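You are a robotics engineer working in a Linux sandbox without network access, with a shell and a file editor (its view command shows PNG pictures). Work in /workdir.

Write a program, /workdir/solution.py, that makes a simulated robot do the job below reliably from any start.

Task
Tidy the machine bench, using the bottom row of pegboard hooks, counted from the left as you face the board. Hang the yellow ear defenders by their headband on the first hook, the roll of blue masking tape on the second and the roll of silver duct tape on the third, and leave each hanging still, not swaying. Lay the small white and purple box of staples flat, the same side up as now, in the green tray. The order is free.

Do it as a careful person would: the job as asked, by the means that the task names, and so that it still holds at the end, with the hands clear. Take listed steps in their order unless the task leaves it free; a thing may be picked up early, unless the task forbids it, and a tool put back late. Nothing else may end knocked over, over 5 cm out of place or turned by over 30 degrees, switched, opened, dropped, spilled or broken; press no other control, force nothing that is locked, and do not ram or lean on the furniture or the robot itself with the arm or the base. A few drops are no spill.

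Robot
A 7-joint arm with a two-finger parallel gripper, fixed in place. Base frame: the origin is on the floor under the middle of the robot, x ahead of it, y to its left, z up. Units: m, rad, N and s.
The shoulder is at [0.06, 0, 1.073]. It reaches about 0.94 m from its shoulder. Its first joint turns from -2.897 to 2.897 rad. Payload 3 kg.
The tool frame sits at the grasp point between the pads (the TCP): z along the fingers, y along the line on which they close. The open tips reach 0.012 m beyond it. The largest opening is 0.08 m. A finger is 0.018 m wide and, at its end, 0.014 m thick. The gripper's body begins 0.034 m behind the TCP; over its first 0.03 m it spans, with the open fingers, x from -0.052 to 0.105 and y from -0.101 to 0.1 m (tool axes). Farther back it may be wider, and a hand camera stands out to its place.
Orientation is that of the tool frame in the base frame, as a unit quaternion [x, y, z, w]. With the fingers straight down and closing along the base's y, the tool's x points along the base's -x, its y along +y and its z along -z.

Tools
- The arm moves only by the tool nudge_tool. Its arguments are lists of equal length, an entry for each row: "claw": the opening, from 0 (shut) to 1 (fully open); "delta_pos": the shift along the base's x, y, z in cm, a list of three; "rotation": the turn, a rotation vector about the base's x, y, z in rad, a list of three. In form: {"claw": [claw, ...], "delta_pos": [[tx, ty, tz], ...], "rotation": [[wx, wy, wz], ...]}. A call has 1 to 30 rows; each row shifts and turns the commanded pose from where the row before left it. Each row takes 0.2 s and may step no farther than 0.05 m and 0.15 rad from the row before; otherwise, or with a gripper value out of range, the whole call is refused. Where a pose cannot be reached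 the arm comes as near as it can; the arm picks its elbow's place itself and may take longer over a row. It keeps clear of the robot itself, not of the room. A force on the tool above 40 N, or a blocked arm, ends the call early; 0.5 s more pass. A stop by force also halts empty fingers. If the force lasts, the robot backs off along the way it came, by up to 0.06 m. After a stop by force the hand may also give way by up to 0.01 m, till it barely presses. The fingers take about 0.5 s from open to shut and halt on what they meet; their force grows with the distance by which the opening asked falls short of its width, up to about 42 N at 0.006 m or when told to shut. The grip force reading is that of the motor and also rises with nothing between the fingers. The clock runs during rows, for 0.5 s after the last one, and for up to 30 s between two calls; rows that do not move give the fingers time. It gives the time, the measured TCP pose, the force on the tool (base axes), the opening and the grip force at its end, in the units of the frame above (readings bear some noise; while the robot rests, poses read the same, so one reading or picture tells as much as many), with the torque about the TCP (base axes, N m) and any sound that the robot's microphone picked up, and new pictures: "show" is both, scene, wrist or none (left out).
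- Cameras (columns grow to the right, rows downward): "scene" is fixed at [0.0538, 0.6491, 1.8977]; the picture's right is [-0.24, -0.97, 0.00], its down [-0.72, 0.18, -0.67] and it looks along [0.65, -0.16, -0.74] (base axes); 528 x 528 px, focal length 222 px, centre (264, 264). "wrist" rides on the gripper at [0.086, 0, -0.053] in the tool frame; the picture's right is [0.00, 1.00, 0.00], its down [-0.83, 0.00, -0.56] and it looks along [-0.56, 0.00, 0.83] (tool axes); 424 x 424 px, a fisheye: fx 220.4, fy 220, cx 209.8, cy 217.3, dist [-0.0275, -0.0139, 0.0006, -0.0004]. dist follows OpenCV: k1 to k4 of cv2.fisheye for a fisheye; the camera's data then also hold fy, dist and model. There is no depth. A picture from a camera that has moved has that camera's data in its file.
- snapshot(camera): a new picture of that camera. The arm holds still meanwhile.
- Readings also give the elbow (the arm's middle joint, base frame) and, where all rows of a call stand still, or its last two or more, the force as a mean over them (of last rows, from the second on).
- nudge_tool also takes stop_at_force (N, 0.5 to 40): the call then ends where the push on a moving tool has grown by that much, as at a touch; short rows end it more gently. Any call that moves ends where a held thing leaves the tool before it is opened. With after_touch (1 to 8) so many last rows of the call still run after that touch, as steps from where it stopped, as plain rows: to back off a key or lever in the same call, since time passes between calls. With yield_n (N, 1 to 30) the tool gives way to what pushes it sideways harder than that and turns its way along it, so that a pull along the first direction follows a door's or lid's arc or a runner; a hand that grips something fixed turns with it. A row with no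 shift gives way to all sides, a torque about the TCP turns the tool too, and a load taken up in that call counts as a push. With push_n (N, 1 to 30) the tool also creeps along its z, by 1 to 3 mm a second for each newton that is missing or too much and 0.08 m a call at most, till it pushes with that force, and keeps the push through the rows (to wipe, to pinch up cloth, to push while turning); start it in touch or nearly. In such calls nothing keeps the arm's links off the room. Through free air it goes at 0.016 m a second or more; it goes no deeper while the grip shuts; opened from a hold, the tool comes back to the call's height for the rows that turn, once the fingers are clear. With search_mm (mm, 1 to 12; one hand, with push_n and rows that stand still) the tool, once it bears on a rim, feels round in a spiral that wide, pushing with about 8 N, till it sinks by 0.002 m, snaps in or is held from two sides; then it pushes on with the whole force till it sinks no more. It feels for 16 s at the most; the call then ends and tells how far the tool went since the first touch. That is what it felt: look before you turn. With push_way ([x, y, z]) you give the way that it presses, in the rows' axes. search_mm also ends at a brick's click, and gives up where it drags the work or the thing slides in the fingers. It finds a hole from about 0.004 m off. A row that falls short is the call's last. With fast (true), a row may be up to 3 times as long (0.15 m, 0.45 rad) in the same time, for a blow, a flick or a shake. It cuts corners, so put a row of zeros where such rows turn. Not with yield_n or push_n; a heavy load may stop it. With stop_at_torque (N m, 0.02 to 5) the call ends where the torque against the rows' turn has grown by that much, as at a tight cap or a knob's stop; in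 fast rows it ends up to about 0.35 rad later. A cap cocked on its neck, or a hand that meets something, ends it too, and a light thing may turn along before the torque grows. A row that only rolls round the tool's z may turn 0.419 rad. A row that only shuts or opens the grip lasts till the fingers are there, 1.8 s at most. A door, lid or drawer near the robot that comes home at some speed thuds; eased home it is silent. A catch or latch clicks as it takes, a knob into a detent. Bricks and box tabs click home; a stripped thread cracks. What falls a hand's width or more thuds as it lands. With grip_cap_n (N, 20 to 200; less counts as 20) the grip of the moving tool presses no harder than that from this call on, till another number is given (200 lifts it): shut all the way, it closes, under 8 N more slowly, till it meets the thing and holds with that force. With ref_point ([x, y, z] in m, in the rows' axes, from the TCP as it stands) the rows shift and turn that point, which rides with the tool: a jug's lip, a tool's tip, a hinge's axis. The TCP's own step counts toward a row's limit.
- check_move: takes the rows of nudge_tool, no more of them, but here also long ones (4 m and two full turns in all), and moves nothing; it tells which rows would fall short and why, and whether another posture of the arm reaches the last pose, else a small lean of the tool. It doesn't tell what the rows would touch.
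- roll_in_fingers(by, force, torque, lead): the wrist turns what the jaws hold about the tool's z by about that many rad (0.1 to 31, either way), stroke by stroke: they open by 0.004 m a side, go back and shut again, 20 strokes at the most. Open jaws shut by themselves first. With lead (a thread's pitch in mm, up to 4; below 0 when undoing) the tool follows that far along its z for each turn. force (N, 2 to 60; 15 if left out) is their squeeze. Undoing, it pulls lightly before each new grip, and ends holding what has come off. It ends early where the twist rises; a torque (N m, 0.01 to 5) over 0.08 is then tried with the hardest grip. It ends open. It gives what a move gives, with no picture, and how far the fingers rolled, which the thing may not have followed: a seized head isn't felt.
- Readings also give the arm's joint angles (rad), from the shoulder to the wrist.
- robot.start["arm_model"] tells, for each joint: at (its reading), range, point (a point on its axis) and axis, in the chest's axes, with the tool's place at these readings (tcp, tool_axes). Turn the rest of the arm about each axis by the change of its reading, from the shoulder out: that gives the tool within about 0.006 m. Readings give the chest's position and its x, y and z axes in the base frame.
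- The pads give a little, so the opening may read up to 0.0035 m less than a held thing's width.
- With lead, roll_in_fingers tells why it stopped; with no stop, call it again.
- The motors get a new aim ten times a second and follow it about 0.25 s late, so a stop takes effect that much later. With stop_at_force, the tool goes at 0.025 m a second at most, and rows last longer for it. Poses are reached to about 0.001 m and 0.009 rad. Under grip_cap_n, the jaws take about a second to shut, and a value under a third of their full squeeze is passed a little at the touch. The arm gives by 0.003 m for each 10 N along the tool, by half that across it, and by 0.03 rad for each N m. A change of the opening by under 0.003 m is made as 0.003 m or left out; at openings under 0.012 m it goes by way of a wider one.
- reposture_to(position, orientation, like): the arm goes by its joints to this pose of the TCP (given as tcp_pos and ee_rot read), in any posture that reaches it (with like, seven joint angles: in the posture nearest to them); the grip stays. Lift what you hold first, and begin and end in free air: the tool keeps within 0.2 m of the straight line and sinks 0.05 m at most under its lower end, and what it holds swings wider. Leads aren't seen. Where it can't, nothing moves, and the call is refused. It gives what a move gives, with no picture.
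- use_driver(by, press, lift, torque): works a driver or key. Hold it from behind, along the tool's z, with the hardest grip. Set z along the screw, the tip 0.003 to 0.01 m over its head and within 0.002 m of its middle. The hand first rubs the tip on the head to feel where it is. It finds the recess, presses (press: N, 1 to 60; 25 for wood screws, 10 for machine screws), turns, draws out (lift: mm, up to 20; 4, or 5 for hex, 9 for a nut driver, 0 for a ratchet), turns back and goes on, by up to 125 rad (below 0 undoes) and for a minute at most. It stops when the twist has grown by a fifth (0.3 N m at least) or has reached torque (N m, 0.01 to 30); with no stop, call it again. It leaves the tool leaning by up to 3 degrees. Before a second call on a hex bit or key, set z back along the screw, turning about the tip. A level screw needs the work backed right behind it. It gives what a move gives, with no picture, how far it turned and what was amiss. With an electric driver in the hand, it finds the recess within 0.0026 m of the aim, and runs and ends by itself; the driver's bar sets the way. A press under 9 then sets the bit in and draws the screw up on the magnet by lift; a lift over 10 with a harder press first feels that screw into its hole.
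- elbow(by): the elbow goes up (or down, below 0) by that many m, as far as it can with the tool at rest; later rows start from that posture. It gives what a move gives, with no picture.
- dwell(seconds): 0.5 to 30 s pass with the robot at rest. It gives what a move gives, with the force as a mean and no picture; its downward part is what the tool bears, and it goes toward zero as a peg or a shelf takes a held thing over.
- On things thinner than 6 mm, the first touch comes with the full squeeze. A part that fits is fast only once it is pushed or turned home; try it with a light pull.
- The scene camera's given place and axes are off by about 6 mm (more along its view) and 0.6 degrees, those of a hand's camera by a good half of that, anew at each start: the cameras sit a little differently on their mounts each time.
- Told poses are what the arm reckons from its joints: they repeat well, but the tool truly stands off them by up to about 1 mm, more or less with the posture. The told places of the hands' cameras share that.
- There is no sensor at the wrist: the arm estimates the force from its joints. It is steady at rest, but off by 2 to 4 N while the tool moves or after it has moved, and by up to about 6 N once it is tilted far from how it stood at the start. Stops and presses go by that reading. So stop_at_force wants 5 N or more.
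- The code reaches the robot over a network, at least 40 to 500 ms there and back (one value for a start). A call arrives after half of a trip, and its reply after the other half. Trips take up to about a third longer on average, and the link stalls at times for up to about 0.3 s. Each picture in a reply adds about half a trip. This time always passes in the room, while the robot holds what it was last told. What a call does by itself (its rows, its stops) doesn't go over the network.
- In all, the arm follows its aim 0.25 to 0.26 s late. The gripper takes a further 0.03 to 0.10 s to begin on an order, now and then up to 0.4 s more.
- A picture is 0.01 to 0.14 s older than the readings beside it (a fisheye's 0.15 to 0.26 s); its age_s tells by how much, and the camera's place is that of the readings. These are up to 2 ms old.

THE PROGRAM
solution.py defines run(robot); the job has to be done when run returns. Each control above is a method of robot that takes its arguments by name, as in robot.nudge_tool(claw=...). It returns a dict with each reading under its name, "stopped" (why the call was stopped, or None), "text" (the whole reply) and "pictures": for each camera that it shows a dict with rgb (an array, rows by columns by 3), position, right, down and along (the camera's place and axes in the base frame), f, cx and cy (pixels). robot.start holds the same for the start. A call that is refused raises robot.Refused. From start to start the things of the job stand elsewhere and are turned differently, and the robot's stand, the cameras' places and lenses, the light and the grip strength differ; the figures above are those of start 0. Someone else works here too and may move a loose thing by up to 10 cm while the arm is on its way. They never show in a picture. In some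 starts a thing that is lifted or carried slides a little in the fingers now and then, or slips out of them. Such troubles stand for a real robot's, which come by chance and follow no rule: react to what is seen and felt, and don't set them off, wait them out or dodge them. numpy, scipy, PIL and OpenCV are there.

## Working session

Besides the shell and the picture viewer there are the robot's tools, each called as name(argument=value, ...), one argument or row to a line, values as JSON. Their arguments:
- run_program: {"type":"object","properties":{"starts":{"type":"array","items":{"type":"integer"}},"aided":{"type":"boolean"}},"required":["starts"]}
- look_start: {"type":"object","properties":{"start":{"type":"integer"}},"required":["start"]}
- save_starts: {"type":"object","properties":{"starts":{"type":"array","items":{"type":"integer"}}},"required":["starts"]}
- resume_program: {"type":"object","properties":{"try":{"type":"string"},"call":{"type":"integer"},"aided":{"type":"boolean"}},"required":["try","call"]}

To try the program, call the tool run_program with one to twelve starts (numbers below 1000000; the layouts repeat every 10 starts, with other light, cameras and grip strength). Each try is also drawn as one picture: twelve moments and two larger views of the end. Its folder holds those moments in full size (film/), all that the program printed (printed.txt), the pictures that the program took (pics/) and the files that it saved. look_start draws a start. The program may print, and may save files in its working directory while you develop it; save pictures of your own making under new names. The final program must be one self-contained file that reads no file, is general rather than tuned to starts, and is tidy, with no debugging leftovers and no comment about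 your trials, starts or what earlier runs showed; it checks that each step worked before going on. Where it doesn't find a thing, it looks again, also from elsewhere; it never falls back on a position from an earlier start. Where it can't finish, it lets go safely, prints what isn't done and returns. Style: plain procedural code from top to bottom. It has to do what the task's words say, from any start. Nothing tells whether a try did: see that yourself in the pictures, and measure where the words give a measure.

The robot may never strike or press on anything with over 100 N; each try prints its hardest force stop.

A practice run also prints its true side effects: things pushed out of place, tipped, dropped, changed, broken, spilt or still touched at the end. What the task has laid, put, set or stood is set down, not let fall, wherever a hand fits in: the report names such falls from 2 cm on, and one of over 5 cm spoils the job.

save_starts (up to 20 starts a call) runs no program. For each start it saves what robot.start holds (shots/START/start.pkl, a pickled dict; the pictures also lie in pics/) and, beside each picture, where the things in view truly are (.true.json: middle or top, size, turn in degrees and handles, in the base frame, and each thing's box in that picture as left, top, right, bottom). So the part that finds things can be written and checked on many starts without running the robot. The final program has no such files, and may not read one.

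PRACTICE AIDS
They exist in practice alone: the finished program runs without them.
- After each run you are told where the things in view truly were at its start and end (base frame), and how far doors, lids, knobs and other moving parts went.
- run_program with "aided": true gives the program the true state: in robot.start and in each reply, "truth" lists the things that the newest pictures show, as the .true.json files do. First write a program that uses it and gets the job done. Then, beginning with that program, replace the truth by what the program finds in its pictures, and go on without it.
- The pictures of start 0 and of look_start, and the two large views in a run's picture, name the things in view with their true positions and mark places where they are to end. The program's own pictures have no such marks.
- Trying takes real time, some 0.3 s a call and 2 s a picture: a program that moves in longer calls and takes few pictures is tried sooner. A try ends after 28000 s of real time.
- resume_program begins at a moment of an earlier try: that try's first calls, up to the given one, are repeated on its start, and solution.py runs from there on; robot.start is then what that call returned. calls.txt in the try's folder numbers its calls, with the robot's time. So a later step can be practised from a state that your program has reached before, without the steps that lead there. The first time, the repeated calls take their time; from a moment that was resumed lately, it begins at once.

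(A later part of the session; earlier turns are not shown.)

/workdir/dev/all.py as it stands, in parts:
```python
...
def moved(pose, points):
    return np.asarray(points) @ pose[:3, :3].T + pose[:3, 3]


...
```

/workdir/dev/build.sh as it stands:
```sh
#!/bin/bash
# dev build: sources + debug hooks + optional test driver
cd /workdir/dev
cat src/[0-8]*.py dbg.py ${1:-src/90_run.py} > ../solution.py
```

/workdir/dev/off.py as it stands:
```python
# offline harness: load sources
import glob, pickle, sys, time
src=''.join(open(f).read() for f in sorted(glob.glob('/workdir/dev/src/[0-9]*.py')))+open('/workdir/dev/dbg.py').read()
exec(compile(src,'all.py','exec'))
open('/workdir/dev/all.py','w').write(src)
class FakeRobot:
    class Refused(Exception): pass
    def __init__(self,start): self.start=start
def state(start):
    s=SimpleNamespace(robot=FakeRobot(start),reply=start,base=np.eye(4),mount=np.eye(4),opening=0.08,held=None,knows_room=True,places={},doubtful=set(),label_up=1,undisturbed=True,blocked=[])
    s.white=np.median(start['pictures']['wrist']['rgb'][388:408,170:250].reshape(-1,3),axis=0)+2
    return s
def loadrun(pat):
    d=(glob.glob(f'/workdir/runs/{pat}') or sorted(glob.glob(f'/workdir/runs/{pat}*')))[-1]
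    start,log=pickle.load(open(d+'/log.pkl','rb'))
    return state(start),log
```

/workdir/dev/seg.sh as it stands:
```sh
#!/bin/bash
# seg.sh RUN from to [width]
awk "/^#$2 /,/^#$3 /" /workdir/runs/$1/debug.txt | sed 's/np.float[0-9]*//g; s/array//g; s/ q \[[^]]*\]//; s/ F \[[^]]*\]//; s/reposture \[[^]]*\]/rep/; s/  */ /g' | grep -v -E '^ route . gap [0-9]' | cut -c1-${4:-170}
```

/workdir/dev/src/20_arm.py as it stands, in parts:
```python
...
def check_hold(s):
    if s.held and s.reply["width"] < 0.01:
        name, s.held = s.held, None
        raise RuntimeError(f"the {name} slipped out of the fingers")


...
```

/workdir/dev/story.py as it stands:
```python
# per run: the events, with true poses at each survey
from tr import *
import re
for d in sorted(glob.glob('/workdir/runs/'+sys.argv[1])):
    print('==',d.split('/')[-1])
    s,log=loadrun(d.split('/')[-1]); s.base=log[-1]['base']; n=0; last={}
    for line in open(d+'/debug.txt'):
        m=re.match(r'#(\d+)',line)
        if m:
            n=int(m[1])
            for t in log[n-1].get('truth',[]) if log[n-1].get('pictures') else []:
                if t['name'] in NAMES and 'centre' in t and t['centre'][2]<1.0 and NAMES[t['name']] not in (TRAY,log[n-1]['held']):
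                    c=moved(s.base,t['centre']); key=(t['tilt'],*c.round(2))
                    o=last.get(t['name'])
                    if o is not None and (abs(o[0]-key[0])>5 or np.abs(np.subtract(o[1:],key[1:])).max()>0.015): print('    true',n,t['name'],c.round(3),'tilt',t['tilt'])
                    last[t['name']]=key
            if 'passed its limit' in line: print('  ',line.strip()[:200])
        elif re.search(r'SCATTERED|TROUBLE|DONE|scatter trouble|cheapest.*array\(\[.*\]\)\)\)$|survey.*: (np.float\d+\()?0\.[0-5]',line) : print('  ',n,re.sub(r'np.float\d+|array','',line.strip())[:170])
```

run_program(
  starts=[8,9,11,4,13,16],
  aided=true,
)

```text
start 8: the program ran to its end; ended at 470 s after 195 calls; force stops 0; side effects: none; picture: runs/020_start8/film.png
truly, at the start (base frame, m): ear defenders middle [0.618, 0.322, 0.921], turned 126.0 degrees; bottom left pegboard hook top [0.36, 0.81, 1.503], turned -45.0 degrees; masking tape middle [0.25, 0.345, 0.892], turned 31.0 degrees; bottom second pegboard hook top [0.551, 0.642, 1.502], turned -45.0 degrees; duct tape middle [0.364, 0.221, 0.904], turned 148.0 degrees; bottom third pegboard hook top [0.701, 0.468, 1.503], turned -45.0 degrees; staple box middle [0.287, 0.601, 0.892], turned -29.0 degrees; offcuts tray inside top [0.573, -0.021, 0.928], turned 135.0 degrees; borer switch middle [0.704, -0.032, 1.236], turned to -24.0 degrees (shut -24.0, open 24.0); borer feed lever middle [0.756, -0.097, 1.324], turned to -0.0 degrees (shut 0.0, open 60.0); borer quill middle [0.746, 0.011, 1.114], slid to -0.0 (shut 0.0, open 0.05); borer spindle middle [0.746, 0.011, 1.018], turned to 0.0 degrees (shut 0.0, open 360.0); offcuts tray middle [0.573, -0.021, 0.96],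 turned 135.0 degrees
truly, at the end (base frame, m): ear defenders middle [0.353, 0.802, 1.419], turned -36.0 degrees; bottom left pegboard hook top [0.36, 0.81, 1.503], turned -45.0 degrees; masking tape middle [0.552, 0.643, 1.464], turned 135.0 degrees; bottom second pegboard hook top [0.551, 0.642, 1.502], turned -45.0 degrees; duct tape middle [0.702, 0.469, 1.466], turned 144.0 degrees; bottom third pegboard hook top [0.701, 0.468, 1.503], turned -45.0 degrees; putty jar middle [0.509, 0.649, 1.335], turned -51.0 degrees; putty jar middle [0.566, 0.592, 1.335], turned -49.0 degrees; putty jar middle [0.449, 0.708, 1.335], turned -46.0 degrees; putty jar middle [0.624, 0.535, 1.335], turned -44.0 degrees; masking tape middle [0.647, 0.558, 1.669], turned 124.0 degrees; masking tape middle [0.379, 0.829, 1.668], turned 125.0 degrees
truly, parts that move: borer switch turns from -24 (shut) to 24 (open) degrees: -24 at the start, -24 to -24 on the way, -24 at the end; borer feed lever turns from 0 (shut) to 60 (open) degrees: -0 at the start, -0 to -0 on the way, -0 at the end; borer quill slides from 0 (shut) to 50 (open) mm: -0 at the start, -0 to -0 on the way, -0 at the end; borer spindle turns from 0 (shut) to 360 (open) degrees: 0 at the start, 0 to 0 on the way, 0 at the end; nailer contact tip slides from 0 (shut) to 6 (open) mm: -0 at the start, -0 to -0 on the way, -0 at the end; nailer trigger slides from 0 (shut) to 8 (open) mm: -0 at the start, -0 to -0 on the way, -0 at the end
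All is done.

start 9: the program ran to its end; ended at 682 s after 256 calls; force stops 0; side effects: ear defenders was dropped, not set down; duct tape was dropped, not set down; picture: runs/020_start9/film.png
truly, at the start (base frame, m): ear defenders middle [0.681, -0.077, 0.921], turned -67.0 degrees; bottom left pegboard hook top [0.827, 0.418, 1.503], turned -90.0 degrees; masking tape middle [0.327, 0.128, 0.892], turned 122.0 degrees; bottom second pegboard hook top [0.843, 0.164, 1.502], turned -90.0 degrees; duct tape middle [0.315, -0.058, 0.904], turned -31.0 degrees; bottom third pegboard hook top [0.827, -0.064, 1.503], turned -90.0 degrees; staple box middle [0.577, 0.28, 0.892], turned -86.0 degrees; offcuts tray inside top [0.39, -0.32, 0.928], turned 90.0 degrees; putty jar middle [0.819, 0.037, 1.335], turned -89.0 degrees; putty jar middle [0.819, 0.118, 1.335], turned -94.0 degrees; putty jar middle [0.818, 0.199, 1.335], turned -96.0 degrees; putty jar middle [0.818, 0.284, 1.335], turned -91.0 degrees
truly, at the end (base frame, m): ear defenders middle [0.819, 0.423, 1.418], turned -94.0 degrees; bottom left pegboard hook top [0.827, 0.418, 1.503], turned -90.0 degrees; masking tape middle [0.844, 0.164, 1.465], turned -92.0 degrees; bottom second pegboard hook top [0.843, 0.164, 1.502], turned -90.0 degrees; duct tape middle [0.828, -0.064, 1.465], turned -12.0 degrees; bottom third pegboard hook top [0.827, -0.064, 1.503], turned -90.0 degrees; staple box middle [0.419, -0.306, 0.94], turned 180.0 degrees; offcuts tray inside top [0.396, -0.323, 0.928], turned 90.0 degrees; putty jar middle [0.818, 0.199, 1.335], turned -96.0 degrees; putty jar middle [0.819, 0.118, 1.335], turned -94.0 degrees; putty jar middle [0.818, 0.284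, 1.335], turned -91.0 degrees; putty jar middle [0.819, 0.037, 1.335], turned -89.0 degrees; masking tape middle [0.853, 0.037, 1.669], turned 79.0 degrees; masking tape middle [0.854, 0.418, 1.668], turned 80.0 degrees
truly, parts that move: borer switch turns from -24 (shut) to 24 (open) degrees: -24 at the start, -24 to -24 on the way, -24 at the end; borer quill slides from 0 (shut) to 50 (open) mm: -0 at the start, -0 to -0 on the way, -0 at the end; borer spindle turns from 0 (shut) to 360 (open) degrees: 0 at the start, 0 to 0 on the way, 0 at the end; nailer contact tip slides from 0 (shut) to 6 (open) mm: -0 at the start, -0 to -0 on the way, -0 at the end; nailer trigger slides from 0 (shut) to 8 (open) mm: -0 at the start, -0 to -0 on the way, -0 at the end; borer feed lever turns from 0 (shut) to 60 (open) degrees: -0 at the start, -0 to -0 on the way, -0 at the end
All is done.

start 11: the program ran to its end; ended at 886 s after 284 calls; force stops 0; side effects: staple box was dropped, not set down; duct tape was dropped, not set down; ear defenders was dropped, not set down; picture: runs/020_start11/film.png
truly, at the start (base frame, m): ear defenders middle [0.723, -0.243, 0.921], turned 35.0 degrees; bottom left pegboard hook top [0.877, 0.268, 1.503], turned -90.0 degrees; masking tape middle [0.455, -0.027, 0.892], turned -56.0 degrees; bottom second pegboard hook top [0.893, 0.014, 1.502], turned -90.0 degrees; duct tape middle [0.396, -0.196, 0.904], turned -16.0 degrees; bottom third pegboard hook top [0.877, -0.214, 1.503], turned -90.0 degrees; staple box middle [0.62, 0.027, 0.892], turned 85.0 degrees; offcuts tray inside top [0.44, -0.47, 0.928], turned 90.0 degrees; putty jar middle [0.869, -0.032, 1.335], turned -94.0 degrees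; putty jar middle [0.869, -0.113, 1.335], turned -89.0 degrees; putty jar middle [0.868, 0.049, 1.335], turned -96.0 degrees; putty jar middle [0.868, 0.134, 1.335], turned -91.0 degrees
truly, at the end (base frame, m): ear defenders middle [0.885, 0.267, 1.418], turned 80.0 degrees; bottom left pegboard hook top [0.877, 0.268, 1.503], turned -90.0 degrees; masking tape middle [0.893, 0.014, 1.464], turned 88.0 degrees; bottom second pegboard hook top [0.893, 0.014, 1.502], turned -90.0 degrees; duct tape middle [0.877, -0.214, 1.465], turned 95.0 degrees; bottom third pegboard hook top [0.877, -0.214, 1.503], turned -90.0 degrees; staple box middle [0.44, -0.47, 0.94], turned -165.0 degrees; offcuts tray inside top [0.436, -0.49, 0.928], turned 87.0 degrees; putty jar middle [0.868, 0.049, 1.335], turned -96.0 degrees; putty jar middle [0.869, -0.032, 1.335], turned -94.0 degrees; putty jar middle [0.868, 0.134, 1.335], turned -91.0 degrees; putty jar middle [0.869, -0.113, 1.335], turned -89.0 degrees; masking tape middle [0.903, -0.113, 1.669], turned 79.0 degrees; masking tape middle [0.904, 0.268, 1.668], turned 80.0 degrees
truly, parts that move: borer switch turns from -24 (shut) to 24 (open) degrees: -24 at the start, -24 to -24 on the way, -24 at the end; borer quill slides from 0 (shut) to 50 (open) mm: -0 at the start, -0 to -0 on the way, -0 at the end; borer spindle turns from 0 (shut) to 360 (open) degrees: 0 at the start, 0 to 0 on the way, 0 at the end; nailer contact tip slides from 0 (shut) to 6 (open) mm: -0 at the start, -0 to -0 on the way, -0 at the end; nailer trigger slides from 0 (shut) to 8 (open) mm: -0 at the start, -0 to -0 on the way, -0 at the end; borer feed lever turns from 0 (shut) to 60 (open) degrees: -0 at the start, -0 to -0 on the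 way, -0 at the end
All is done.

start 4: the program ran to its end; ended at 773 s after 293 calls; force stops 0; side effects: cleat was pushed out of place; ear defenders was dropped, not set down; staple box was dropped, not set down; duct tape was dropped, not set down; picture: runs/020_start4/film.png
truly, at the start (base frame, m): ear defenders middle [0.661, -0.095, 0.921], turned 82.0 degrees; bottom left pegboard hook top [0.827, 0.418, 1.503], turned -90.0 degrees; masking tape middle [0.331, 0.151, 0.892], turned 11.0 degrees; bottom second pegboard hook top [0.843, 0.164, 1.502], turned -90.0 degrees; duct tape middle [0.414, -0.065, 0.904], turned 55.0 degrees; bottom third pegboard hook top [0.827, -0.064, 1.503], turned -90.0 degrees; staple box middle [0.8, 0.073, 0.892], turned 170.0 degrees; offcuts tray inside top [0.39, -0.32, 0.928], turned 90.0 degrees; putty jar middle [0.819, 0.037, 1.335], turned -89.0 degrees; putty jar middle [0.819, 0.118, 1.335], turned -94.0 degrees; putty jar middle [0.818, 0.199, 1.335], turned -96.0 degrees; putty jar middle [0.818, 0.284, 1.335], turned -91.0 degrees
truly, at the end (base frame, m): ear defenders middle [0.837, 0.416, 1.418], turned 79.0 degrees; bottom left pegboard hook top [0.827, 0.418, 1.503], turned -90.0 degrees; masking tape middle [0.844, 0.164, 1.465], turned 91.0 degrees; bottom second pegboard hook top [0.843, 0.164, 1.502], turned -90.0 degrees; duct tape middle [0.828, -0.064, 1.466], turned -87.0 degrees; bottom third pegboard hook top [0.827, -0.064, 1.503], turned -90.0 degrees; staple box middle [0.379, -0.302, 0.94], turned -163.0 degrees; offcuts tray inside top [0.39, -0.32, 0.928], turned 90.0 degrees; putty jar middle [0.818, 0.199, 1.335], turned -96.0 degrees; putty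 jar middle [0.819, 0.118, 1.335], turned -94.0 degrees; putty jar middle [0.818, 0.284, 1.335], turned -91.0 degrees; putty jar middle [0.819, 0.037, 1.335], turned -89.0 degrees; masking tape middle [0.853, 0.037, 1.669], turned 79.0 degrees; masking tape middle [0.854, 0.418, 1.668], turned 80.0 degrees
truly, parts that move: borer quill slides from 0 (shut) to 50 (open) mm: -0 at the start, -0 to -0 on the way, -0 at the end; borer spindle turns from 0 (shut) to 360 (open) degrees: 0 at the start, 0 to 0 on the way, 0 at the end; nailer contact tip slides from 0 (shut) to 6 (open) mm: -0 at the start, -0 to -0 on the way, -0 at the end; nailer trigger slides from 0 (shut) to 8 (open) mm: -0 at the start, -0 to -0 on the way, -0 at the end; borer feed lever turns from 0 (shut) to 60 (open) degrees: -0 at the start, -0 to -0 on the way, -0 at the end
All is done.

start 13: the program ran to its end; ended at 734 s after 310 calls; force stops 0; side effects: duct tape was dropped, not set down; staple box was dropped, not set down; picture: runs/020_start13/film.png
truly, at the start (base frame, m): ear defenders middle [0.59, 0.27, 0.921], turned -116.0 degrees; bottom left pegboard hook top [0.36, 0.81, 1.503], turned -45.0 degrees; masking tape middle [0.231, 0.293, 0.892], turned 16.0 degrees; bottom second pegboard hook top [0.551, 0.642, 1.502], turned -45.0 degrees; duct tape middle [0.353, 0.162, 0.904], turned -144.0 degrees; bottom third pegboard hook top [0.701, 0.468, 1.503], turned -45.0 degrees; staple box middle [0.359, 0.452, 0.892], turned -90.0 degrees; offcuts tray inside top [0.573, -0.021, 0.928], turned 135.0 degrees; borer switch middle [0.704, -0.032, 1.236], turned to -24.0 degrees (shut -24.0, open 24.0); borer feed lever middle [0.756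, -0.097, 1.324], turned to -0.0 degrees (shut 0.0, open 60.0); borer quill middle [0.746, 0.011, 1.114], slid to -0.0 (shut 0.0, open 0.05); borer spindle middle [0.746, 0.011, 1.018], turned to 0.0 degrees (shut 0.0, open 360.0); offcuts tray middle [0.573, -0.021, 0.96], turned 135.0 degrees
truly, at the end (base frame, m): ear defenders middle [0.354, 0.801, 1.419], turned -37.0 degrees; bottom left pegboard hook top [0.36, 0.81, 1.503], turned -45.0 degrees; masking tape middle [0.551, 0.642, 1.465], turned 136.0 degrees; bottom second pegboard hook top [0.551, 0.642, 1.502], turned -45.0 degrees; duct tape middle [0.702, 0.469, 1.465], turned 135.0 degrees; bottom third pegboard hook top [0.701, 0.468, 1.503], turned -45.0 degrees; putty jar middle [0.509, 0.649, 1.335], turned -51.0 degrees; putty jar middle [0.566, 0.592, 1.335], turned -49.0 degrees; putty jar middle [0.449, 0.708, 1.335], turned -46.0 degrees; putty jar middle [0.624, 0.535, 1.335], turned -44.0 degrees; masking tape middle [0.647, 0.558, 1.669], turned 124.0 degrees; masking tape middle [0.379, 0.829, 1.668], turned 125.0 degrees
truly, parts that move: borer switch turns from -24 (shut) to 24 (open) degrees: -24 at the start, -24 to -24 on the way, -24 at the end; borer feed lever turns from 0 (shut) to 60 (open) degrees: -0 at the start, -0 to -0 on the way, -0 at the end; borer quill slides from 0 (shut) to 50 (open) mm: -0 at the start, -0 to -0 on the way, -0 at the end; borer spindle turns from 0 (shut) to 360 (open) degrees: 0 at the start, 0 to 0 on the way, 0 at the end; nailer contact tip slides from 0 (shut) to 6 (open) mm: -0 at the start, -0 to -0 on the way, -0 at the end; nailer trigger slides from 0 (shut) to 8 (open) mm: -0 at the start, -0 to -0 on the way, -0 at the end
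Trouble: the duct tape slipped out of the fingers.
Trouble: the staple box slipped out of the fingers.
Trouble: the staple box slipped out of the fingers.
Trouble: the staple box could not be lifted.
Trouble: the staple box slipped out of the fingers.
Trouble: the staple box slipped out of the fingers.
Trouble: the staple box slipped out of the fingers.
All is done.

start 16: the program ran to its end; ended at 572 s after 217 calls; force stops 0; side effects: none; picture: runs/020_start16/film.png
truly, at the start (base frame, m): ear defenders middle [0.595, 0.44, 0.921], turned 6.0 degrees; bottom left pegboard hook top [0.36, 0.81, 1.503], turned -45.0 degrees; masking tape middle [0.175, 0.248, 0.892], turned -103.0 degrees; bottom second pegboard hook top [0.551, 0.642, 1.502], turned -45.0 degrees; duct tape middle [0.355, 0.186, 0.904], turned 45.0 degrees; bottom third pegboard hook top [0.701, 0.468, 1.503], turned -45.0 degrees; staple box middle [0.447, 0.264, 0.892], turned -31.0 degrees; offcuts tray inside top [0.573, -0.021, 0.928], turned 135.0 degrees; borer quill middle [0.746, 0.011, 1.114], slid to -0.0 (shut 0.0, open 0.05); borer feed lever middle [0.756, -0.097, 1.324], turned to -0.0 degrees (shut 0.0, open 60.0); borer spindle middle [0.746, 0.011, 1.018], turned to 0.0 degrees (shut 0.0, open 360.0); offcuts tray middle [0.573, -0.021, 0.96], turned 135.0 degrees; masking tape middle [0.899, 0.307, 1.465], turned 124.0 degrees; putty jar middle [0.624, 0.535, 1.335], turned -44.0 degrees
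truly, at the end (base frame, m): ear defenders middle [0.348, 0.801, 1.419], turned -40.0 degrees; bottom left pegboard hook top [0.36, 0.81, 1.503], turned -45.0 degrees; masking tape middle [0.552, 0.643, 1.464], turned -42.0 degrees; bottom second pegboard hook top [0.551, 0.642, 1.502], turned -45.0 degrees; duct tape middle [0.702, 0.47, 1.465], turned -50.0 degrees; bottom third pegboard hook top [0.701, 0.468, 1.503], turned -45.0 degrees; putty jar middle [0.509, 0.649, 1.335], turned -51.0 degrees; putty jar middle [0.566, 0.592, 1.335], turned -49.0 degrees; putty jar middle [0.449, 0.708, 1.335], turned -46.0 degrees; putty jar middle [0.624, 0.535, 1.335], turned -44.0 degrees; masking tape middle [0.647, 0.558, 1.669], turned 124.0 degrees; masking tape middle [0.379, 0.829, 1.668], turned 125.0 degrees
truly, parts that move: borer quill slides from 0 (shut) to 50 (open) mm: -0 at the start, -0 to -0 on the way, -0 at the end; borer feed lever turns from 0 (shut) to 60 (open) degrees: -0 at the start, -0 to -0 on the way, -0 at the end; borer spindle turns from 0 (shut) to 360 (open) degrees: 0 at the start, 0 to 0 on the way, 0 at the end; borer switch turns from -24 (shut) to 24 (open) degrees: -24 at the start, -24 to -24 on the way, -24 at the end; nailer contact tip slides from 0 (shut) to 6 (open) mm: -0 at the start, -0 to -0 on the way, -0 at the end; nailer trigger slides from 0 (shut) to 8 (open) mm: -0 at the start, -0 to -0 on the way, -0 at the end
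Trouble: the ear defenders slipped out of the fingers.
All is done.
```

```bash
cd /workdir/dev; python story.py '020_*' | cut -c1-170
```

```text
== 020_start11
    true 29 duct tape [-0.475 -0.598  0.904] tilt 0
   43 SCATTERED duct tape [-0.3978 -0.5721  1.0682]
    true 46 duct tape [-0.389 -0.615  0.904] tilt 0
   65 SCATTERED staple box [-0.3496 -0.3982  1.0706]
    true 68 staple box [-0.345 -0.297  0.9  ] tilt 90
   88 SCATTERED ear defenders [-0.2147 -0.5551  1.0851]
    true 92 ear defenders [-0.07  -0.489  0.905] tilt 160
   103 cheapest 19.32 ('tool x', ([-0.9394,  0.    , -0.3429]), 'z', ([ 0.3429,  0.    , -0.9394]), 'at', ([-0.081 , -0.4917,  0.96  ]), (0, ([-0.1016, -0.0421,  0.    ])
    true 114 ear defenders [-0.137 -0.516  0.905] tilt 160
   143 DONE ear defenders
   164 DONE duct tape
   185 DONE masking tape
    true 205 staple box [-0.401 -0.36   0.93 ] tilt 90
    true 252 staple box [-0.334 -0.5    0.892] tilt 0
    true 278 staple box [-0.486 -0.812  0.94 ] tilt 0
   278 DONE staple box
== 020_start13
   36 SCATTERED duct tape [-0.4289 -0.4696  1.0424]
    true 39 duct tape [-0.499 -0.602  0.904] tilt 0
   61 SCATTERED staple box [-0.3053 -0.4069  1.0337]
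    true 64 staple box [-0.351 -0.375  0.892] tilt 0
   80 scatter trouble there is no clear way for the arm
   127 DONE ear defenders
   136 TROUBLE the duct tape slipped out of the fingers
   171 DONE duct tape
   192 DONE masking tape
   200 TROUBLE the staple box slipped out of the fingers
   218 TROUBLE the staple box slipped out of the fingers
   236 TROUBLE the staple box could not be lifted
   237 TROUBLE the staple box slipped out of the fingers
   255 TROUBLE the staple box slipped out of the fingers
   274 TROUBLE the staple box slipped out of the fingers
    true 303 staple box [-0.502 -0.819  0.94 ] tilt 0
   303 DONE staple box
== 020_start16
    true 29 duct tape [-0.564 -0.489  0.904] tilt 0
   43 SCATTERED duct tape [-0.4795 -0.56    1.0466]
    true 47 duct tape [-0.528 -0.603  0.904] tilt 0
   62 scatter trouble the staple box slipped out of the fingers
   81 scatter trouble the ear defenders slipped out of the fingers
    true 86 ear defenders [-0.179 -0.445  0.932] tilt 14
   106 TROUBLE the ear defenders slipped out of the fingers
    true 110 ear defenders [-0.143 -0.459  0.932] tilt 13
   148 DONE ear defenders
   169 DONE duct tape
   190 DONE masking tape
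    true 208 staple box [-0.498 -0.802  0.94 ] tilt 0
   208 DONE staple box
== 020_start4
   36 SCATTERED duct tape [-0.407  -0.4355  1.0915]
    true 39 duct tape [-0.374 -0.581  0.904] tilt 0
   61 SCATTERED staple box [-0.4889 -0.4492  1.0769]
    true 64 staple box [-0.574 -0.426  0.892] tilt 180
   84 SCATTERED ear defenders [-0.2496 -0.4434  1.0371]
    true 88 ear defenders [-0.217 -0.209  0.923] tilt 157
   123 DONE ear defenders
   145 DONE duct tape
   166 DONE masking tape
    true 185 staple box [-0.329 -0.5    0.93 ] tilt 90
    true 210 staple box [-0.473 -0.499  0.93 ] tilt 90
    true 232 staple box [-0.497 -0.488  0.93 ] tilt 90
    true 256 staple box [-0.258 -0.494  0.892] tilt 0
    true 282 staple box [-0.498 -0.795  0.94 ] tilt 0
   282 DONE staple box
== 020_start8
   32 scatter trouble there is no clear way for the arm
   63 SCATTERED staple box [-0.2673 -0.3885  1.0761]
    true 66 staple box [-0.237 -0.345  0.901] tilt 31
   86 SCATTERED ear defenders [-0.1443 -0.5449  1.0393]
    true 90 ear defenders [-0.242 -0.488  0.921] tilt 0
   126 DONE ear defenders
   148 DONE duct tape
   169 DONE masking tape
    true 188 staple box [-0.476 -0.796  0.94 ] tilt 0
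   188 DONE staple box
== 020_start9
   32 scatter trouble the duct tape slipped out of the fingers
    true 35 masking tape [-0.563 -0.345  0.892] tilt 0
    true 35 duct tape [-0.547 -0.421  0.92 ] tilt 18
   42 survey {'ear defenders': (0.75), 'duct tape': (0.79), 'masking tape': (0.57), 'staple box': (0.93), 'tray': (0.95)}
   49 survey {'ear defenders': (0.75), 'duct tape': (0.79), 'masking tape': (0.57), 'staple box': (0.93), 'tray': (0.95)}
   70 scatter trouble there is no clear way for the arm
   85 survey {'ear defenders': (0.71), 'duct tape': (0.79), 'masking tape': (0.56), 'staple box': (0.93), 'tray': (0.95)}
   92 survey {'ear defenders': (0.71), 'duct tape': (0.79), 'masking tape': (0.56), 'staple box': (0.93), 'tray': (0.95)}
   100 survey {'ear defenders': (0.71), 'duct tape': (0.79), 'masking tape': (0.59), 'staple box': (0.93), 'tray': (0.95)}
   104 survey {'ear defenders': (0.71), 'duct tape': (0.79), 'masking tape': (0.59), 'staple box': (0.93), 'tray': (0.95)}
   117 SCATTERED ear defenders [-0.2928 -0.5251  1.0692]
    true 121 ear defenders [-0.402 -0.47   0.927] tilt 8
   132 survey {'ear defenders': (0.61), 'duct tape': (0.76), 'masking tape': (0.57), 'staple box': (0.94), 'tray': (0.94)}
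   162 DONE ear defenders
   183 DONE duct tape
   213 DONE masking tape
    true 250 staple box [-0.459 -0.799  0.94 ] tilt 0
   250 DONE staple box
```

```bash
cd /workdir/dev; ./seg.sh 020_start13 228 240; echo; ./seg.sh 020_start4 84 112 | grep -v settle; python - <<'E'
from tr import *
s,log=loadrun('020_start4'); s.base=log[-1]['base']
last=None
for i,l in enumerate(log):
    for t in l.get('truth',[]) if l.get('pictures') else []:
        if 'cleat' in t['name'] or 'offcut'==t['name']:
            print(i+1,t['name'],moved(s.base,t['centre']).round(3),t.get('yaw'),t.get('tilt'))
names={t['name'] for l in log for t in l.get('truth',[])}; print(names)
E
```

```text
#228 t561 nudge pic [-0.2743 -0.5305 1.1696] w 0.0 
 settle staple box [-0.35 -0.3727 0.8925] z [0. 0. 1.] 2.47 0.93
 settle staple box [-0.3494 -0.374 0.8959] z [ 0.45 0.53 -0.72] 2.46 0.85
 label 4.6
 settle tray [-0.4904 -0.8404 0.96 ] z [0. 0. 1.] 0.0 0.95
 survey {'staple box': (0.93), 'tray': (0.95)}
 cheapest 0.13 ('tool x', ([-0.7744, 0.6096, 0.1692]), 'z', ([-0.1329, 0.1046, -0.9856]), 'at', ([-0.35 , -0.3727, 0.8975]), (0.055, None))
#229 t567 rep [-0.3502 -0.3722 1.0473] w 0.0 
#230 t568 nudge [-0.3502 -0.3726 1.0473] w 0.0547 
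#231 t569 nudge pic [-0.3501 -0.3725 1.0473] w 0.0547 
 settle staple box [-0.3492 -0.3727 0.8925] z [0. 0. 1.] 2.47 0.96
 label 4.16
#232 t574 nudge [-0.3417 -0.3787 0.9522] w 0.0547 
#233 t575 nudge pic [-0.3417 -0.3786 0.9521] w 0.0547 
 settle staple box [-0.3496 -0.3727 0.8925] z [0. 0. 1.] 2.47 0.96
 label 10.55
#234 t578 nudge [-0.3502 -0.3727 0.8974] w 0.0547 
#235 t579 nudge [-0.3502 -0.3729 0.8976] w 0.0398 
#236 t581 nudge [-0.3431 -0.3783 0.9501] w 0.0299 stopped in row 4: the held thing left the tool; the commanded pose is now the measured one
TROUBLE the staple box could not be lifted
#237 t583 nudge [-0.339 -0.3828 1.0598] w 0.0 
TROUBLE the staple box slipped out of the fingers
#238 t584 nudge [-0.339 -0.3828 1.0596] w 0.0 
#239 t586 rep [-0.4595 -0.5606 1.1696] w 0.0 
#240 t587 nudge pic [-0.4593 -0.5604 1.1696] w 0.0 

#84 t194 nudge [-0.2589 -0.4489 1.0818] w 0.08 
SCATTERED ear defenders [-0.2496 -0.4434 1.0371]
#85 t195 nudge [-0.2883 -0.4497 1.1318] w 0.08 
#86 t197 nudge [-0.3087 -0.4937 1.1404] w 0.08 
#87 t200 rep [-0.2999 -0.3203 1.4702] w 0.0798 
#88 t201 nudge pic [-0.2999 -0.3205 1.4699] w 0.0798 
 hanging ear defenders 0.0 [-0.022 0.016 0.005] [-0.0053 0.0863 0.2689]
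#89 t202 nudge pic [-0.2998 -0.3204 1.4699] w 0.0798 
 hanging masking tape 0.0 [0.016 0. 0.028] [ 0. 0. -0.]
#90 t204 nudge pic [-0.2998 -0.3204 1.4699] w 0.0798 
 hanging duct tape 0.0 [ 0.0125 0.008 -0.0025] [0. 0. 0.0333]
#91 t206 rep [-0.4602 -0.5599 1.17 ] w 0.0798 
#92 t207 nudge pic [-0.4602 -0.5598 1.17 ] w 0.0798 
#93 t209 rep [-0.4601 -0.2996 1.1696] w 0.0798 
#94 t210 nudge pic [-0.4597 -0.3001 1.1697] w 0.0798 
#95 t212 rep [-0.2746 -0.2707 1.1702] w 0.0798 
#96 t213 nudge pic [-0.2749 -0.2704 1.1702] w 0.0798 
#97 t215 rep [-0.3018 -0.4025 1.1702] w 0.0798 
#98 t216 rep [-0.275 -0.53 1.1702] w 0.0798 
#99 t217 nudge pic [-0.275 -0.5302 1.1702] w 0.0798 
 label -0.6
 survey {'ear defenders': (0.69), 'duct tape': (0.88), 'masking tape': (0.83), 'staple box': (0.82), 'tray': (0.95)}
 cheapest 0.96 ('tool x', ([-0.2969, 0.9523, 0.0704]), 'z', ([ 0.3141, 0.167 , -0.9346]), 'at', ([-0.1847, -0.2282, 0.9598]), (0.062, None))
#100 t226 rep [-0.3133 -0.5209 1.1701] w 0.0798 
#101 t229 rep [-0.2194 -0.228 1.1099] w 0.0798 
#102 t231 nudge [-0.2194 -0.2282 1.1098] w 0.0618 
#103 t232 nudge pic [-0.2194 -0.2282 1.1098] w 0.0618 
#104 t237 nudge [-0.2021 -0.2366 1.0115] w 0.0618 
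#105 t238 nudge pic [-0.2022 -0.2365 1.0114] w 0.0618 
#106 t241 nudge [-0.1831 -0.2272 0.9595] w 0.0618 
#107 t242 nudge [-0.1832 -0.2271 0.9594] w 0.051 
#108 t245 nudge [-0.22 -0.2273 1.1097] w 0.051 
#109 t249 nudge [-0.3057 -0.3547 1.3098] w 0.051 
 route 1 gap -0.001
reposture refused [0.56, -0.14, -0.0, 1.8, -1.71, 0.6, -1.4] it found no way there; nothing moved
#110 t255 nudge [-0.2553 -0.3547 1.3458] w 0.051 
reposture refused [0.56, -0.14, -0.0, 1.8, -1.71, 0.6, -1.4] it found no way there; nothing moved
#111 t258 nudge [-0.2304 -0.2939 1.3998] w 0.051 
#112 t261 rep [-0.2436 -0.1884 1.4267] w 0.051 
{'masking tape', 'bottom third pegboard hook', 'cabinet bottom offcut', 'insulating tape', 'offcuts tray', 'ear defenders', 'bottom left pegboard hook', 'borer quill', 'borer spindle', 'light rail moulding', 'brad nailer', 'offcuts tray inside', 'duct tape', 'staple box', 'hinge borer cord', 'putty jar', 'borer feed lever', 'nailer contact tip', 'nailer trigger', 'bottom second pegboard hook', 'spanner'}
```

```bash
cd /workdir/dev; python - <<'E'
from tr import *
for run in ('020_start11','020_start13','020_start4'):
    s,log=loadrun(run); s.base=log[-1]['base']; last={}
    print(run)
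    for i,l in enumerate(log):
        for t in l.get('truth',[]) if l.get('pictures') else []:
            if t['name'] in ('offcuts tray','cabinet bottom offcut','light rail moulding','brad nailer','spanner','insulating tape') and 'centre' in t:
                c=moved(s.base,t['centre']); k=np.r_[c,t['yaw']/500]
                if t['name'] not in last or np.abs(k-last[t['name']]).max()>0.002: print('  ',i+1,t['name'],c.round(3),t['yaw'],t.get('tilt'),t.get('size'))
                last[t['name']]=k
E
ls ../runs/020_start4/ ../runs/020_start4/film | head -40
```

```text
020_start11
   8 insulating tape [-0.018 -0.633  1.688] 79.0 93 [0.062, 0.062, 0.019]
   15 spanner [-0.017 -0.81   1.622] 168.0 93 [0.174, 0.03, 0.009]
   17 offcuts tray [-0.486 -0.812  0.96 ] 90.0 0 [0.3, 0.2, 0.07]
   19 brad nailer [-0.477 -0.127  0.91 ] 0.0 0 [0.2, 0.23, 0.06]
   19 light rail moulding [-0.157 -0.252  0.905] 90.0 0 [0.24, 0.03, 0.012]
   19 cabinet bottom offcut [-0.157 -0.252  0.889] 90.0 0 [0.24, 0.09, 0.019]
   46 offcuts tray [-0.49  -0.832  0.96 ] 87.0 0 [0.3, 0.2, 0.07]
020_start13
   8 insulating tape [-0.021 -0.633  1.688] 124.0 93 [0.062, 0.062, 0.019]
   15 spanner [-0.019 -0.81   1.622] -147.0 93 [0.174, 0.03, 0.009]
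   17 offcuts tray [-0.487 -0.813  0.96 ] 135.0 0 [0.3, 0.2, 0.07]
   19 brad nailer [-0.479 -0.128  0.91 ] 45.0 0 [0.2, 0.23, 0.06]
   19 light rail moulding [-0.158 -0.253  0.905] 135.0 0 [0.24, 0.03, 0.012]
   19 cabinet bottom offcut [-0.158 -0.253  0.889] 135.0 0 [0.24, 0.09, 0.019]
   39 offcuts tray [-0.491 -0.836  0.96 ] 135.0 0 [0.3, 0.2, 0.07]
020_start4
   8 insulating tape [-0.019 -0.634  1.688] 79.0 93 [0.062, 0.062, 0.019]
   14 spanner [-0.018 -0.811  1.622] 168.0 93 [0.174, 0.03, 0.009]
   16 offcuts tray [-0.487 -0.813  0.96 ] 90.0 0 [0.3, 0.2, 0.07]
   18 brad nailer [-0.477 -0.128  0.91 ] 0.0 0 [0.2, 0.23, 0.06]
   18 light rail moulding [-0.157 -0.253  0.905] 90.0 0 [0.24, 0.03, 0.012]
   18 cabinet bottom offcut [-0.157 -0.253  0.889] 90.0 0 [0.24, 0.09, 0.019]
   96 light rail moulding [-0.071 -0.239  0.899] 134.0 8 [0.24, 0.03, 0.012]
../runs/020_start4/:
calls.txt
debug.txt
film
film.png
log.pkl
pics
printed.txt
solution.py

../runs/020_start4/film:
00_0s.png
01_22s.png
02_68s.png
03_96s.png
04_132s.png
05_169s.png
06_241s.png
07_307s.png
08_382s.png
09_486s.png
10_685s.png
11_773s.png
```

View /workdir/runs/020_start4/film.png

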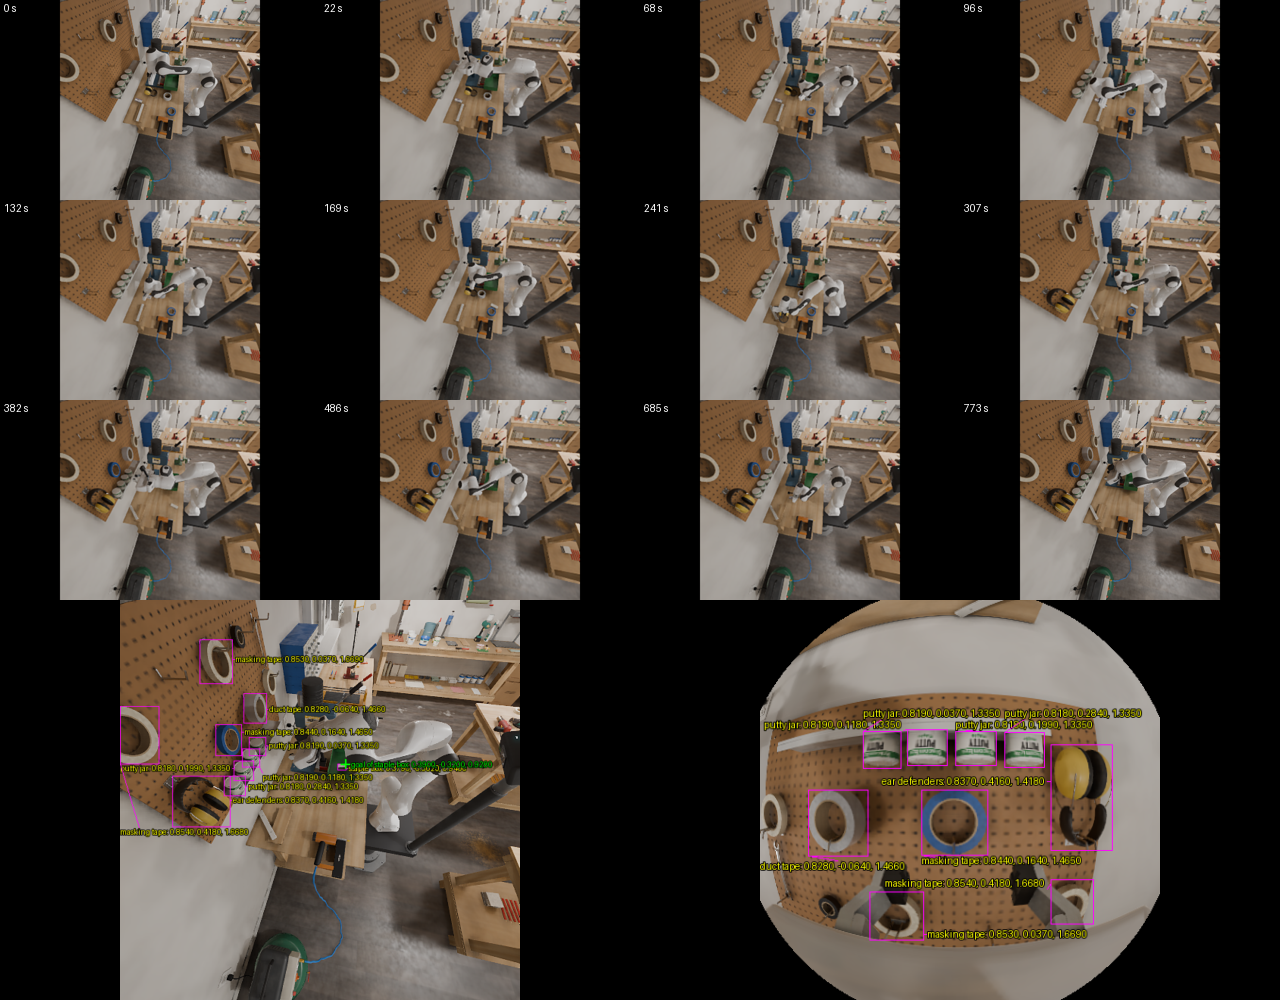

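```bash
cd /workdir/dev; python - <<'E'
from tr import *
for run in ('020_start11','020_start13'):
    s,log=loadrun(run); s.base=log[-1]['base']
    print(run,[(i+1,moved(s.base,t['centre'])[1].round(3)) for i,l in enumerate(log[:50]) if l.get('pictures') for t in l.get('truth',[]) if t['name']=='offcuts tray'])
E
./seg.sh 020_start13 22 39 | grep -v settle;  ./seg.sh 020_start11 22 46 | grep -v settle; grep -E '^#(3[3-8]) ' ../runs/020_start13/debug.txt | cut -c1-200;  grep -E '^#(4[0-5]) ' ../runs/020_start11/debug.txt | cut -c1-200
```

```text
020_start11 [(17, np.float64(-0.812)), (27, np.float64(-0.812)), (29, np.float64(-0.812)), (31, np.float64(-0.812)), (34, np.float64(-0.812)), (36, np.float64(-0.812)), (46, np.float64(-0.832))]
020_start13 [(17, np.float64(-0.813)), (27, np.float64(-0.813)), (29, np.float64(-0.813)), (39, np.float64(-0.836))]
#22 t41 rep [-0.3023 -0.4005 1.1698] w 0.0799 
#23 t42 rep [-0.275 -0.531 1.1702] w 0.0799 
#24 t43 nudge pic [-0.2752 -0.5299 1.1701] w 0.0799 
 label 3.66
 survey {'ear defenders': (0.74), 'duct tape': (0.88), 'masking tape': (0.87), 'staple box': (0.93), 'tray': (0.96)}
 cheapest 0.44 ('tool x', ([-0.6796, 0.6796, 0.2764]), 'z', ([-0.1954, 0.1954, -0.9611]), 'at', ([-0.4798, -0.4936, 0.921 ]), (0.042499999999999996, None))
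#25 t68 rep [-0.4798 -0.4934 1.0708] w 0.0799 
#26 t70 nudge [-0.48 -0.4933 1.0709] w 0.0419 
#27 t71 nudge pic [-0.48 -0.4933 1.0709] w 0.0419 
#28 t76 nudge [-0.4684 -0.5048 0.9738] w 0.0419 
#29 t76 nudge pic [-0.4684 -0.5046 0.9738] w 0.0419 
#30 t80 nudge [-0.4791 -0.4934 0.921 ] w 0.0419 
#31 t81 nudge [-0.4791 -0.4934 0.921 ] w 0.0203 
#32 t84 nudge [-0.4798 -0.4938 1.0712] w 0.0203 
#33 t89 rep [-0.46 -0.4993 1.16 ] w 0.0203 
#34 t92 rep [-0.4167 -0.4507 1.1881] w 0.0203 
#35 t93 nudge [-0.417 -0.4496 1.0879] w 0.0203 
#36 t95 nudge [-0.4168 -0.4497 1.0875] w 0.0799 
SCATTERED duct tape [-0.4289 -0.4696 1.0424]
#37 t96 nudge [-0.4477 -0.4504 1.1385] w 0.0799 
#38 t100 rep [-0.4599 -0.5593 1.1699] w 0.0796 
#39 t101 nudge pic [-0.4601 -0.5593 1.1699] w 0.0796 
#22 t49 rep [-0.3029 -0.3984 1.1698] w 0.0799 
#23 t50 rep [-0.2749 -0.5289 1.1699] w 0.0799 
#24 t52 nudge pic [-0.2749 -0.5301 1.1701] w 0.0799 
 label 4.16
 survey {'ear defenders': (0.78), 'duct tape': (0.85), 'masking tape': (0.87), 'staple box': (0.93), 'tray': (0.95)}
 cheapest 0.15 ('tool x', ([-0.9283, 0.2487, 0.2764]), 'z', ([-0.2669, 0.0715, -0.9611]), 'at', ([-0.5183, -0.4921, 0.921 ]), (0.042499999999999996, None))
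#25 t81 rep [-0.5191 -0.4925 1.0711] w 0.0799 
#26 t83 nudge [-0.5186 -0.4923 1.071 ] w 0.0419 
#27 t84 nudge pic [-0.5186 -0.4923 1.071 ] w 0.0419 
#28 t89 nudge [-0.5025 -0.4957 0.974 ] w 0.0419 
#29 t90 nudge pic [-0.5026 -0.4958 0.9739] w 0.0419 
#30 t92 nudge [-0.5184 -0.4923 1.0713] w 0.0419 
#31 t94 nudge pic [-0.5182 -0.4922 1.0709] w 0.0419 
 cheapest 1.17 ('tool x', ([-0.6796, -0.6796, 0.2764]), 'z', ([-0.1954, -0.1954, -0.9611]), 'at', ([-0.5088, -0.5652, 0.921 ]), (0.042499999999999996, None))
#32 t111 rep [-0.5085 -0.5654 1.0709] w 0.0419 
#33 t112 nudge [-0.5087 -0.5653 1.0708] w 0.0419 
#34 t113 nudge pic [-0.5087 -0.5653 1.0708] w 0.0419 
#35 t118 nudge [-0.4989 -0.5539 0.9739] w 0.0419 
#36 t119 nudge pic [-0.4989 -0.554 0.974 ] w 0.0419 
#37 t123 nudge [-0.5096 -0.5642 0.921 ] w 0.0419 
#38 t124 nudge [-0.5096 -0.5642 0.9212] w 0.0205 
#39 t127 nudge [-0.5096 -0.5639 1.0714] w 0.0205 
#40 t135 nudge [-0.3987 -0.5897 1.1769] w 0.0205 
#41 t137 nudge [-0.369 -0.5889 1.2074] w 0.0205 
#42 t138 nudge [-0.37 -0.5873 1.1082] w 0.0205 
#43 t140 nudge [-0.3701 -0.5875 1.1085] w 0.0799 
SCATTERED duct tape [-0.3978 -0.5721 1.0682]
#44 t142 nudge [-0.4002 -0.5875 1.157 ] w 0.0799 
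#45 t147 rep [-0.4601 -0.5603 1.1703] w 0.0799 
#46 t148 nudge pic [-0.4601 -0.5603 1.1702] w 0.0799 
#33 t89 reposture [0.86, -0.39, 0.08, 2.31, -0.62, 1.61, -1.28] [-0.46   -0.4993  1.16  ] q [0.82, -0.39, 0.12, 2.31, -0.61, 1.61, -1.28] F [3.4, 1.4, -1.4] w 0.0203 
#34 t92 reposture [1.18, -0.45, 0.07, 2.61, -1.46, 1.54, -2.87] [-0.4167 -0.4507  1.1881] q [1.13, -0.46, 0.12, 2.61, -1.45, 1.52, -2.87] F [5.3, -0.2, -2.6] w 0.0203 
#35 t93 nudge [-0.417  -0.4496  1.0879] q [1.1, -0.26, 0.15, 2.67, -1.46, 1.51, -2.62] F [4.5, 1.2, -0.8] w 0.0203 
#36 t95 nudge [-0.4168 -0.4497  1.0875] q [1.1, -0.26, 0.15, 2.67, -1.46, 1.51, -2.62] F [4.7, 1.0, -0.5] w 0.0799 
#37 t96 nudge [-0.4477 -0.4504  1.1385] q [1.16, -0.46, 0.14, 2.72, -1.42, 1.54, -2.76] F [4.3, 0.8, -2.9] w 0.0799 
#38 t100 reposture [0.5, -0.34, 0.01, 2.14, -0.07, 1.61, -0.27] [-0.4599 -0.5593  1.1699] q [0.5, -0.34, 0.0, 2.14, -0.07, 1.61, -0.27] F [1.8, 0.2, 2.2] w 0.0796 
#40 t135 nudge [-0.3987 -0.5897  1.1769] q [-0.21, -0.14, -0.04, 2.07, -0.8, 1.3, -3.02] F [-1.4, 0.2, -2.9] w 0.0205 
#41 t137 nudge [-0.369  -0.5889  1.2074] q [-0.18, -0.09, -0.02, 1.98, -0.91, 1.33, -3.5] F [-1.4, 0.7, -1.4] w 0.0205 
#42 t138 nudge [-0.37   -0.5873  1.1082] q [-0.18, -0.03, -0.04, 2.13, -0.98, 1.19, -3.32] F [-1.6, 1.9, -1.0] w 0.0205 
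#43 t140 nudge [-0.3701 -0.5875  1.1085] q [-0.18, -0.03, -0.04, 2.13, -0.98, 1.19, -3.32] F [-1.2, -0.3, -0.1] w 0.0799 
#44 t142 nudge [-0.4002 -0.5875  1.157 ] q [-0.18, -0.16, -0.04, 2.17, -0.96, 1.24, -3.41] F [-0.3, 0.0, -0.2] w 0.0799 
#45 t147 reposture [-0.43, -0.15, -0.01, 1.95, -0.12, 1.6, -0.42] [-0.4601 -0.5603  1.1703] q [-0.37, -0.15, -0.06, 1.95, -0.13, 1.6, -0.41] F [-0.2, 0.1, -1.4] w 0.0799 
```

```bash
cd /workdir/dev; python - <<'E'
def sub(f,a,b):
    t=open(f).read(); assert t.count(a)==1,(f,a,t.count(a)); open(f,'w').write(t.replace(a,b))
sub('src/20_arm.py','''    if s.held and s.reply["width"] < 0.01:
''','''    if s.held and (s.reply["width"] < 0.01 or "left the tool" in str(s.reply["stopped"])):
''')
E
rm -rf src_v4; cp -r src src_v4; ./build.sh; cat summ.sh
```

```text
#!/bin/bash
# short digest of runs matching a pattern
for d in /workdir/runs/$1; do echo "== $(basename $d) refused $(grep -c refused $d/debug.txt) routes $(grep -E '^  route' $d/debug.txt | awk '{printf $2}') neg $(grep -E '^  route.*gap -' $d/debug.txt | awk '{printf $4" "}')"; grep -E "$2" $d/debug.txt | cut -c1-${3:-150}; done
```

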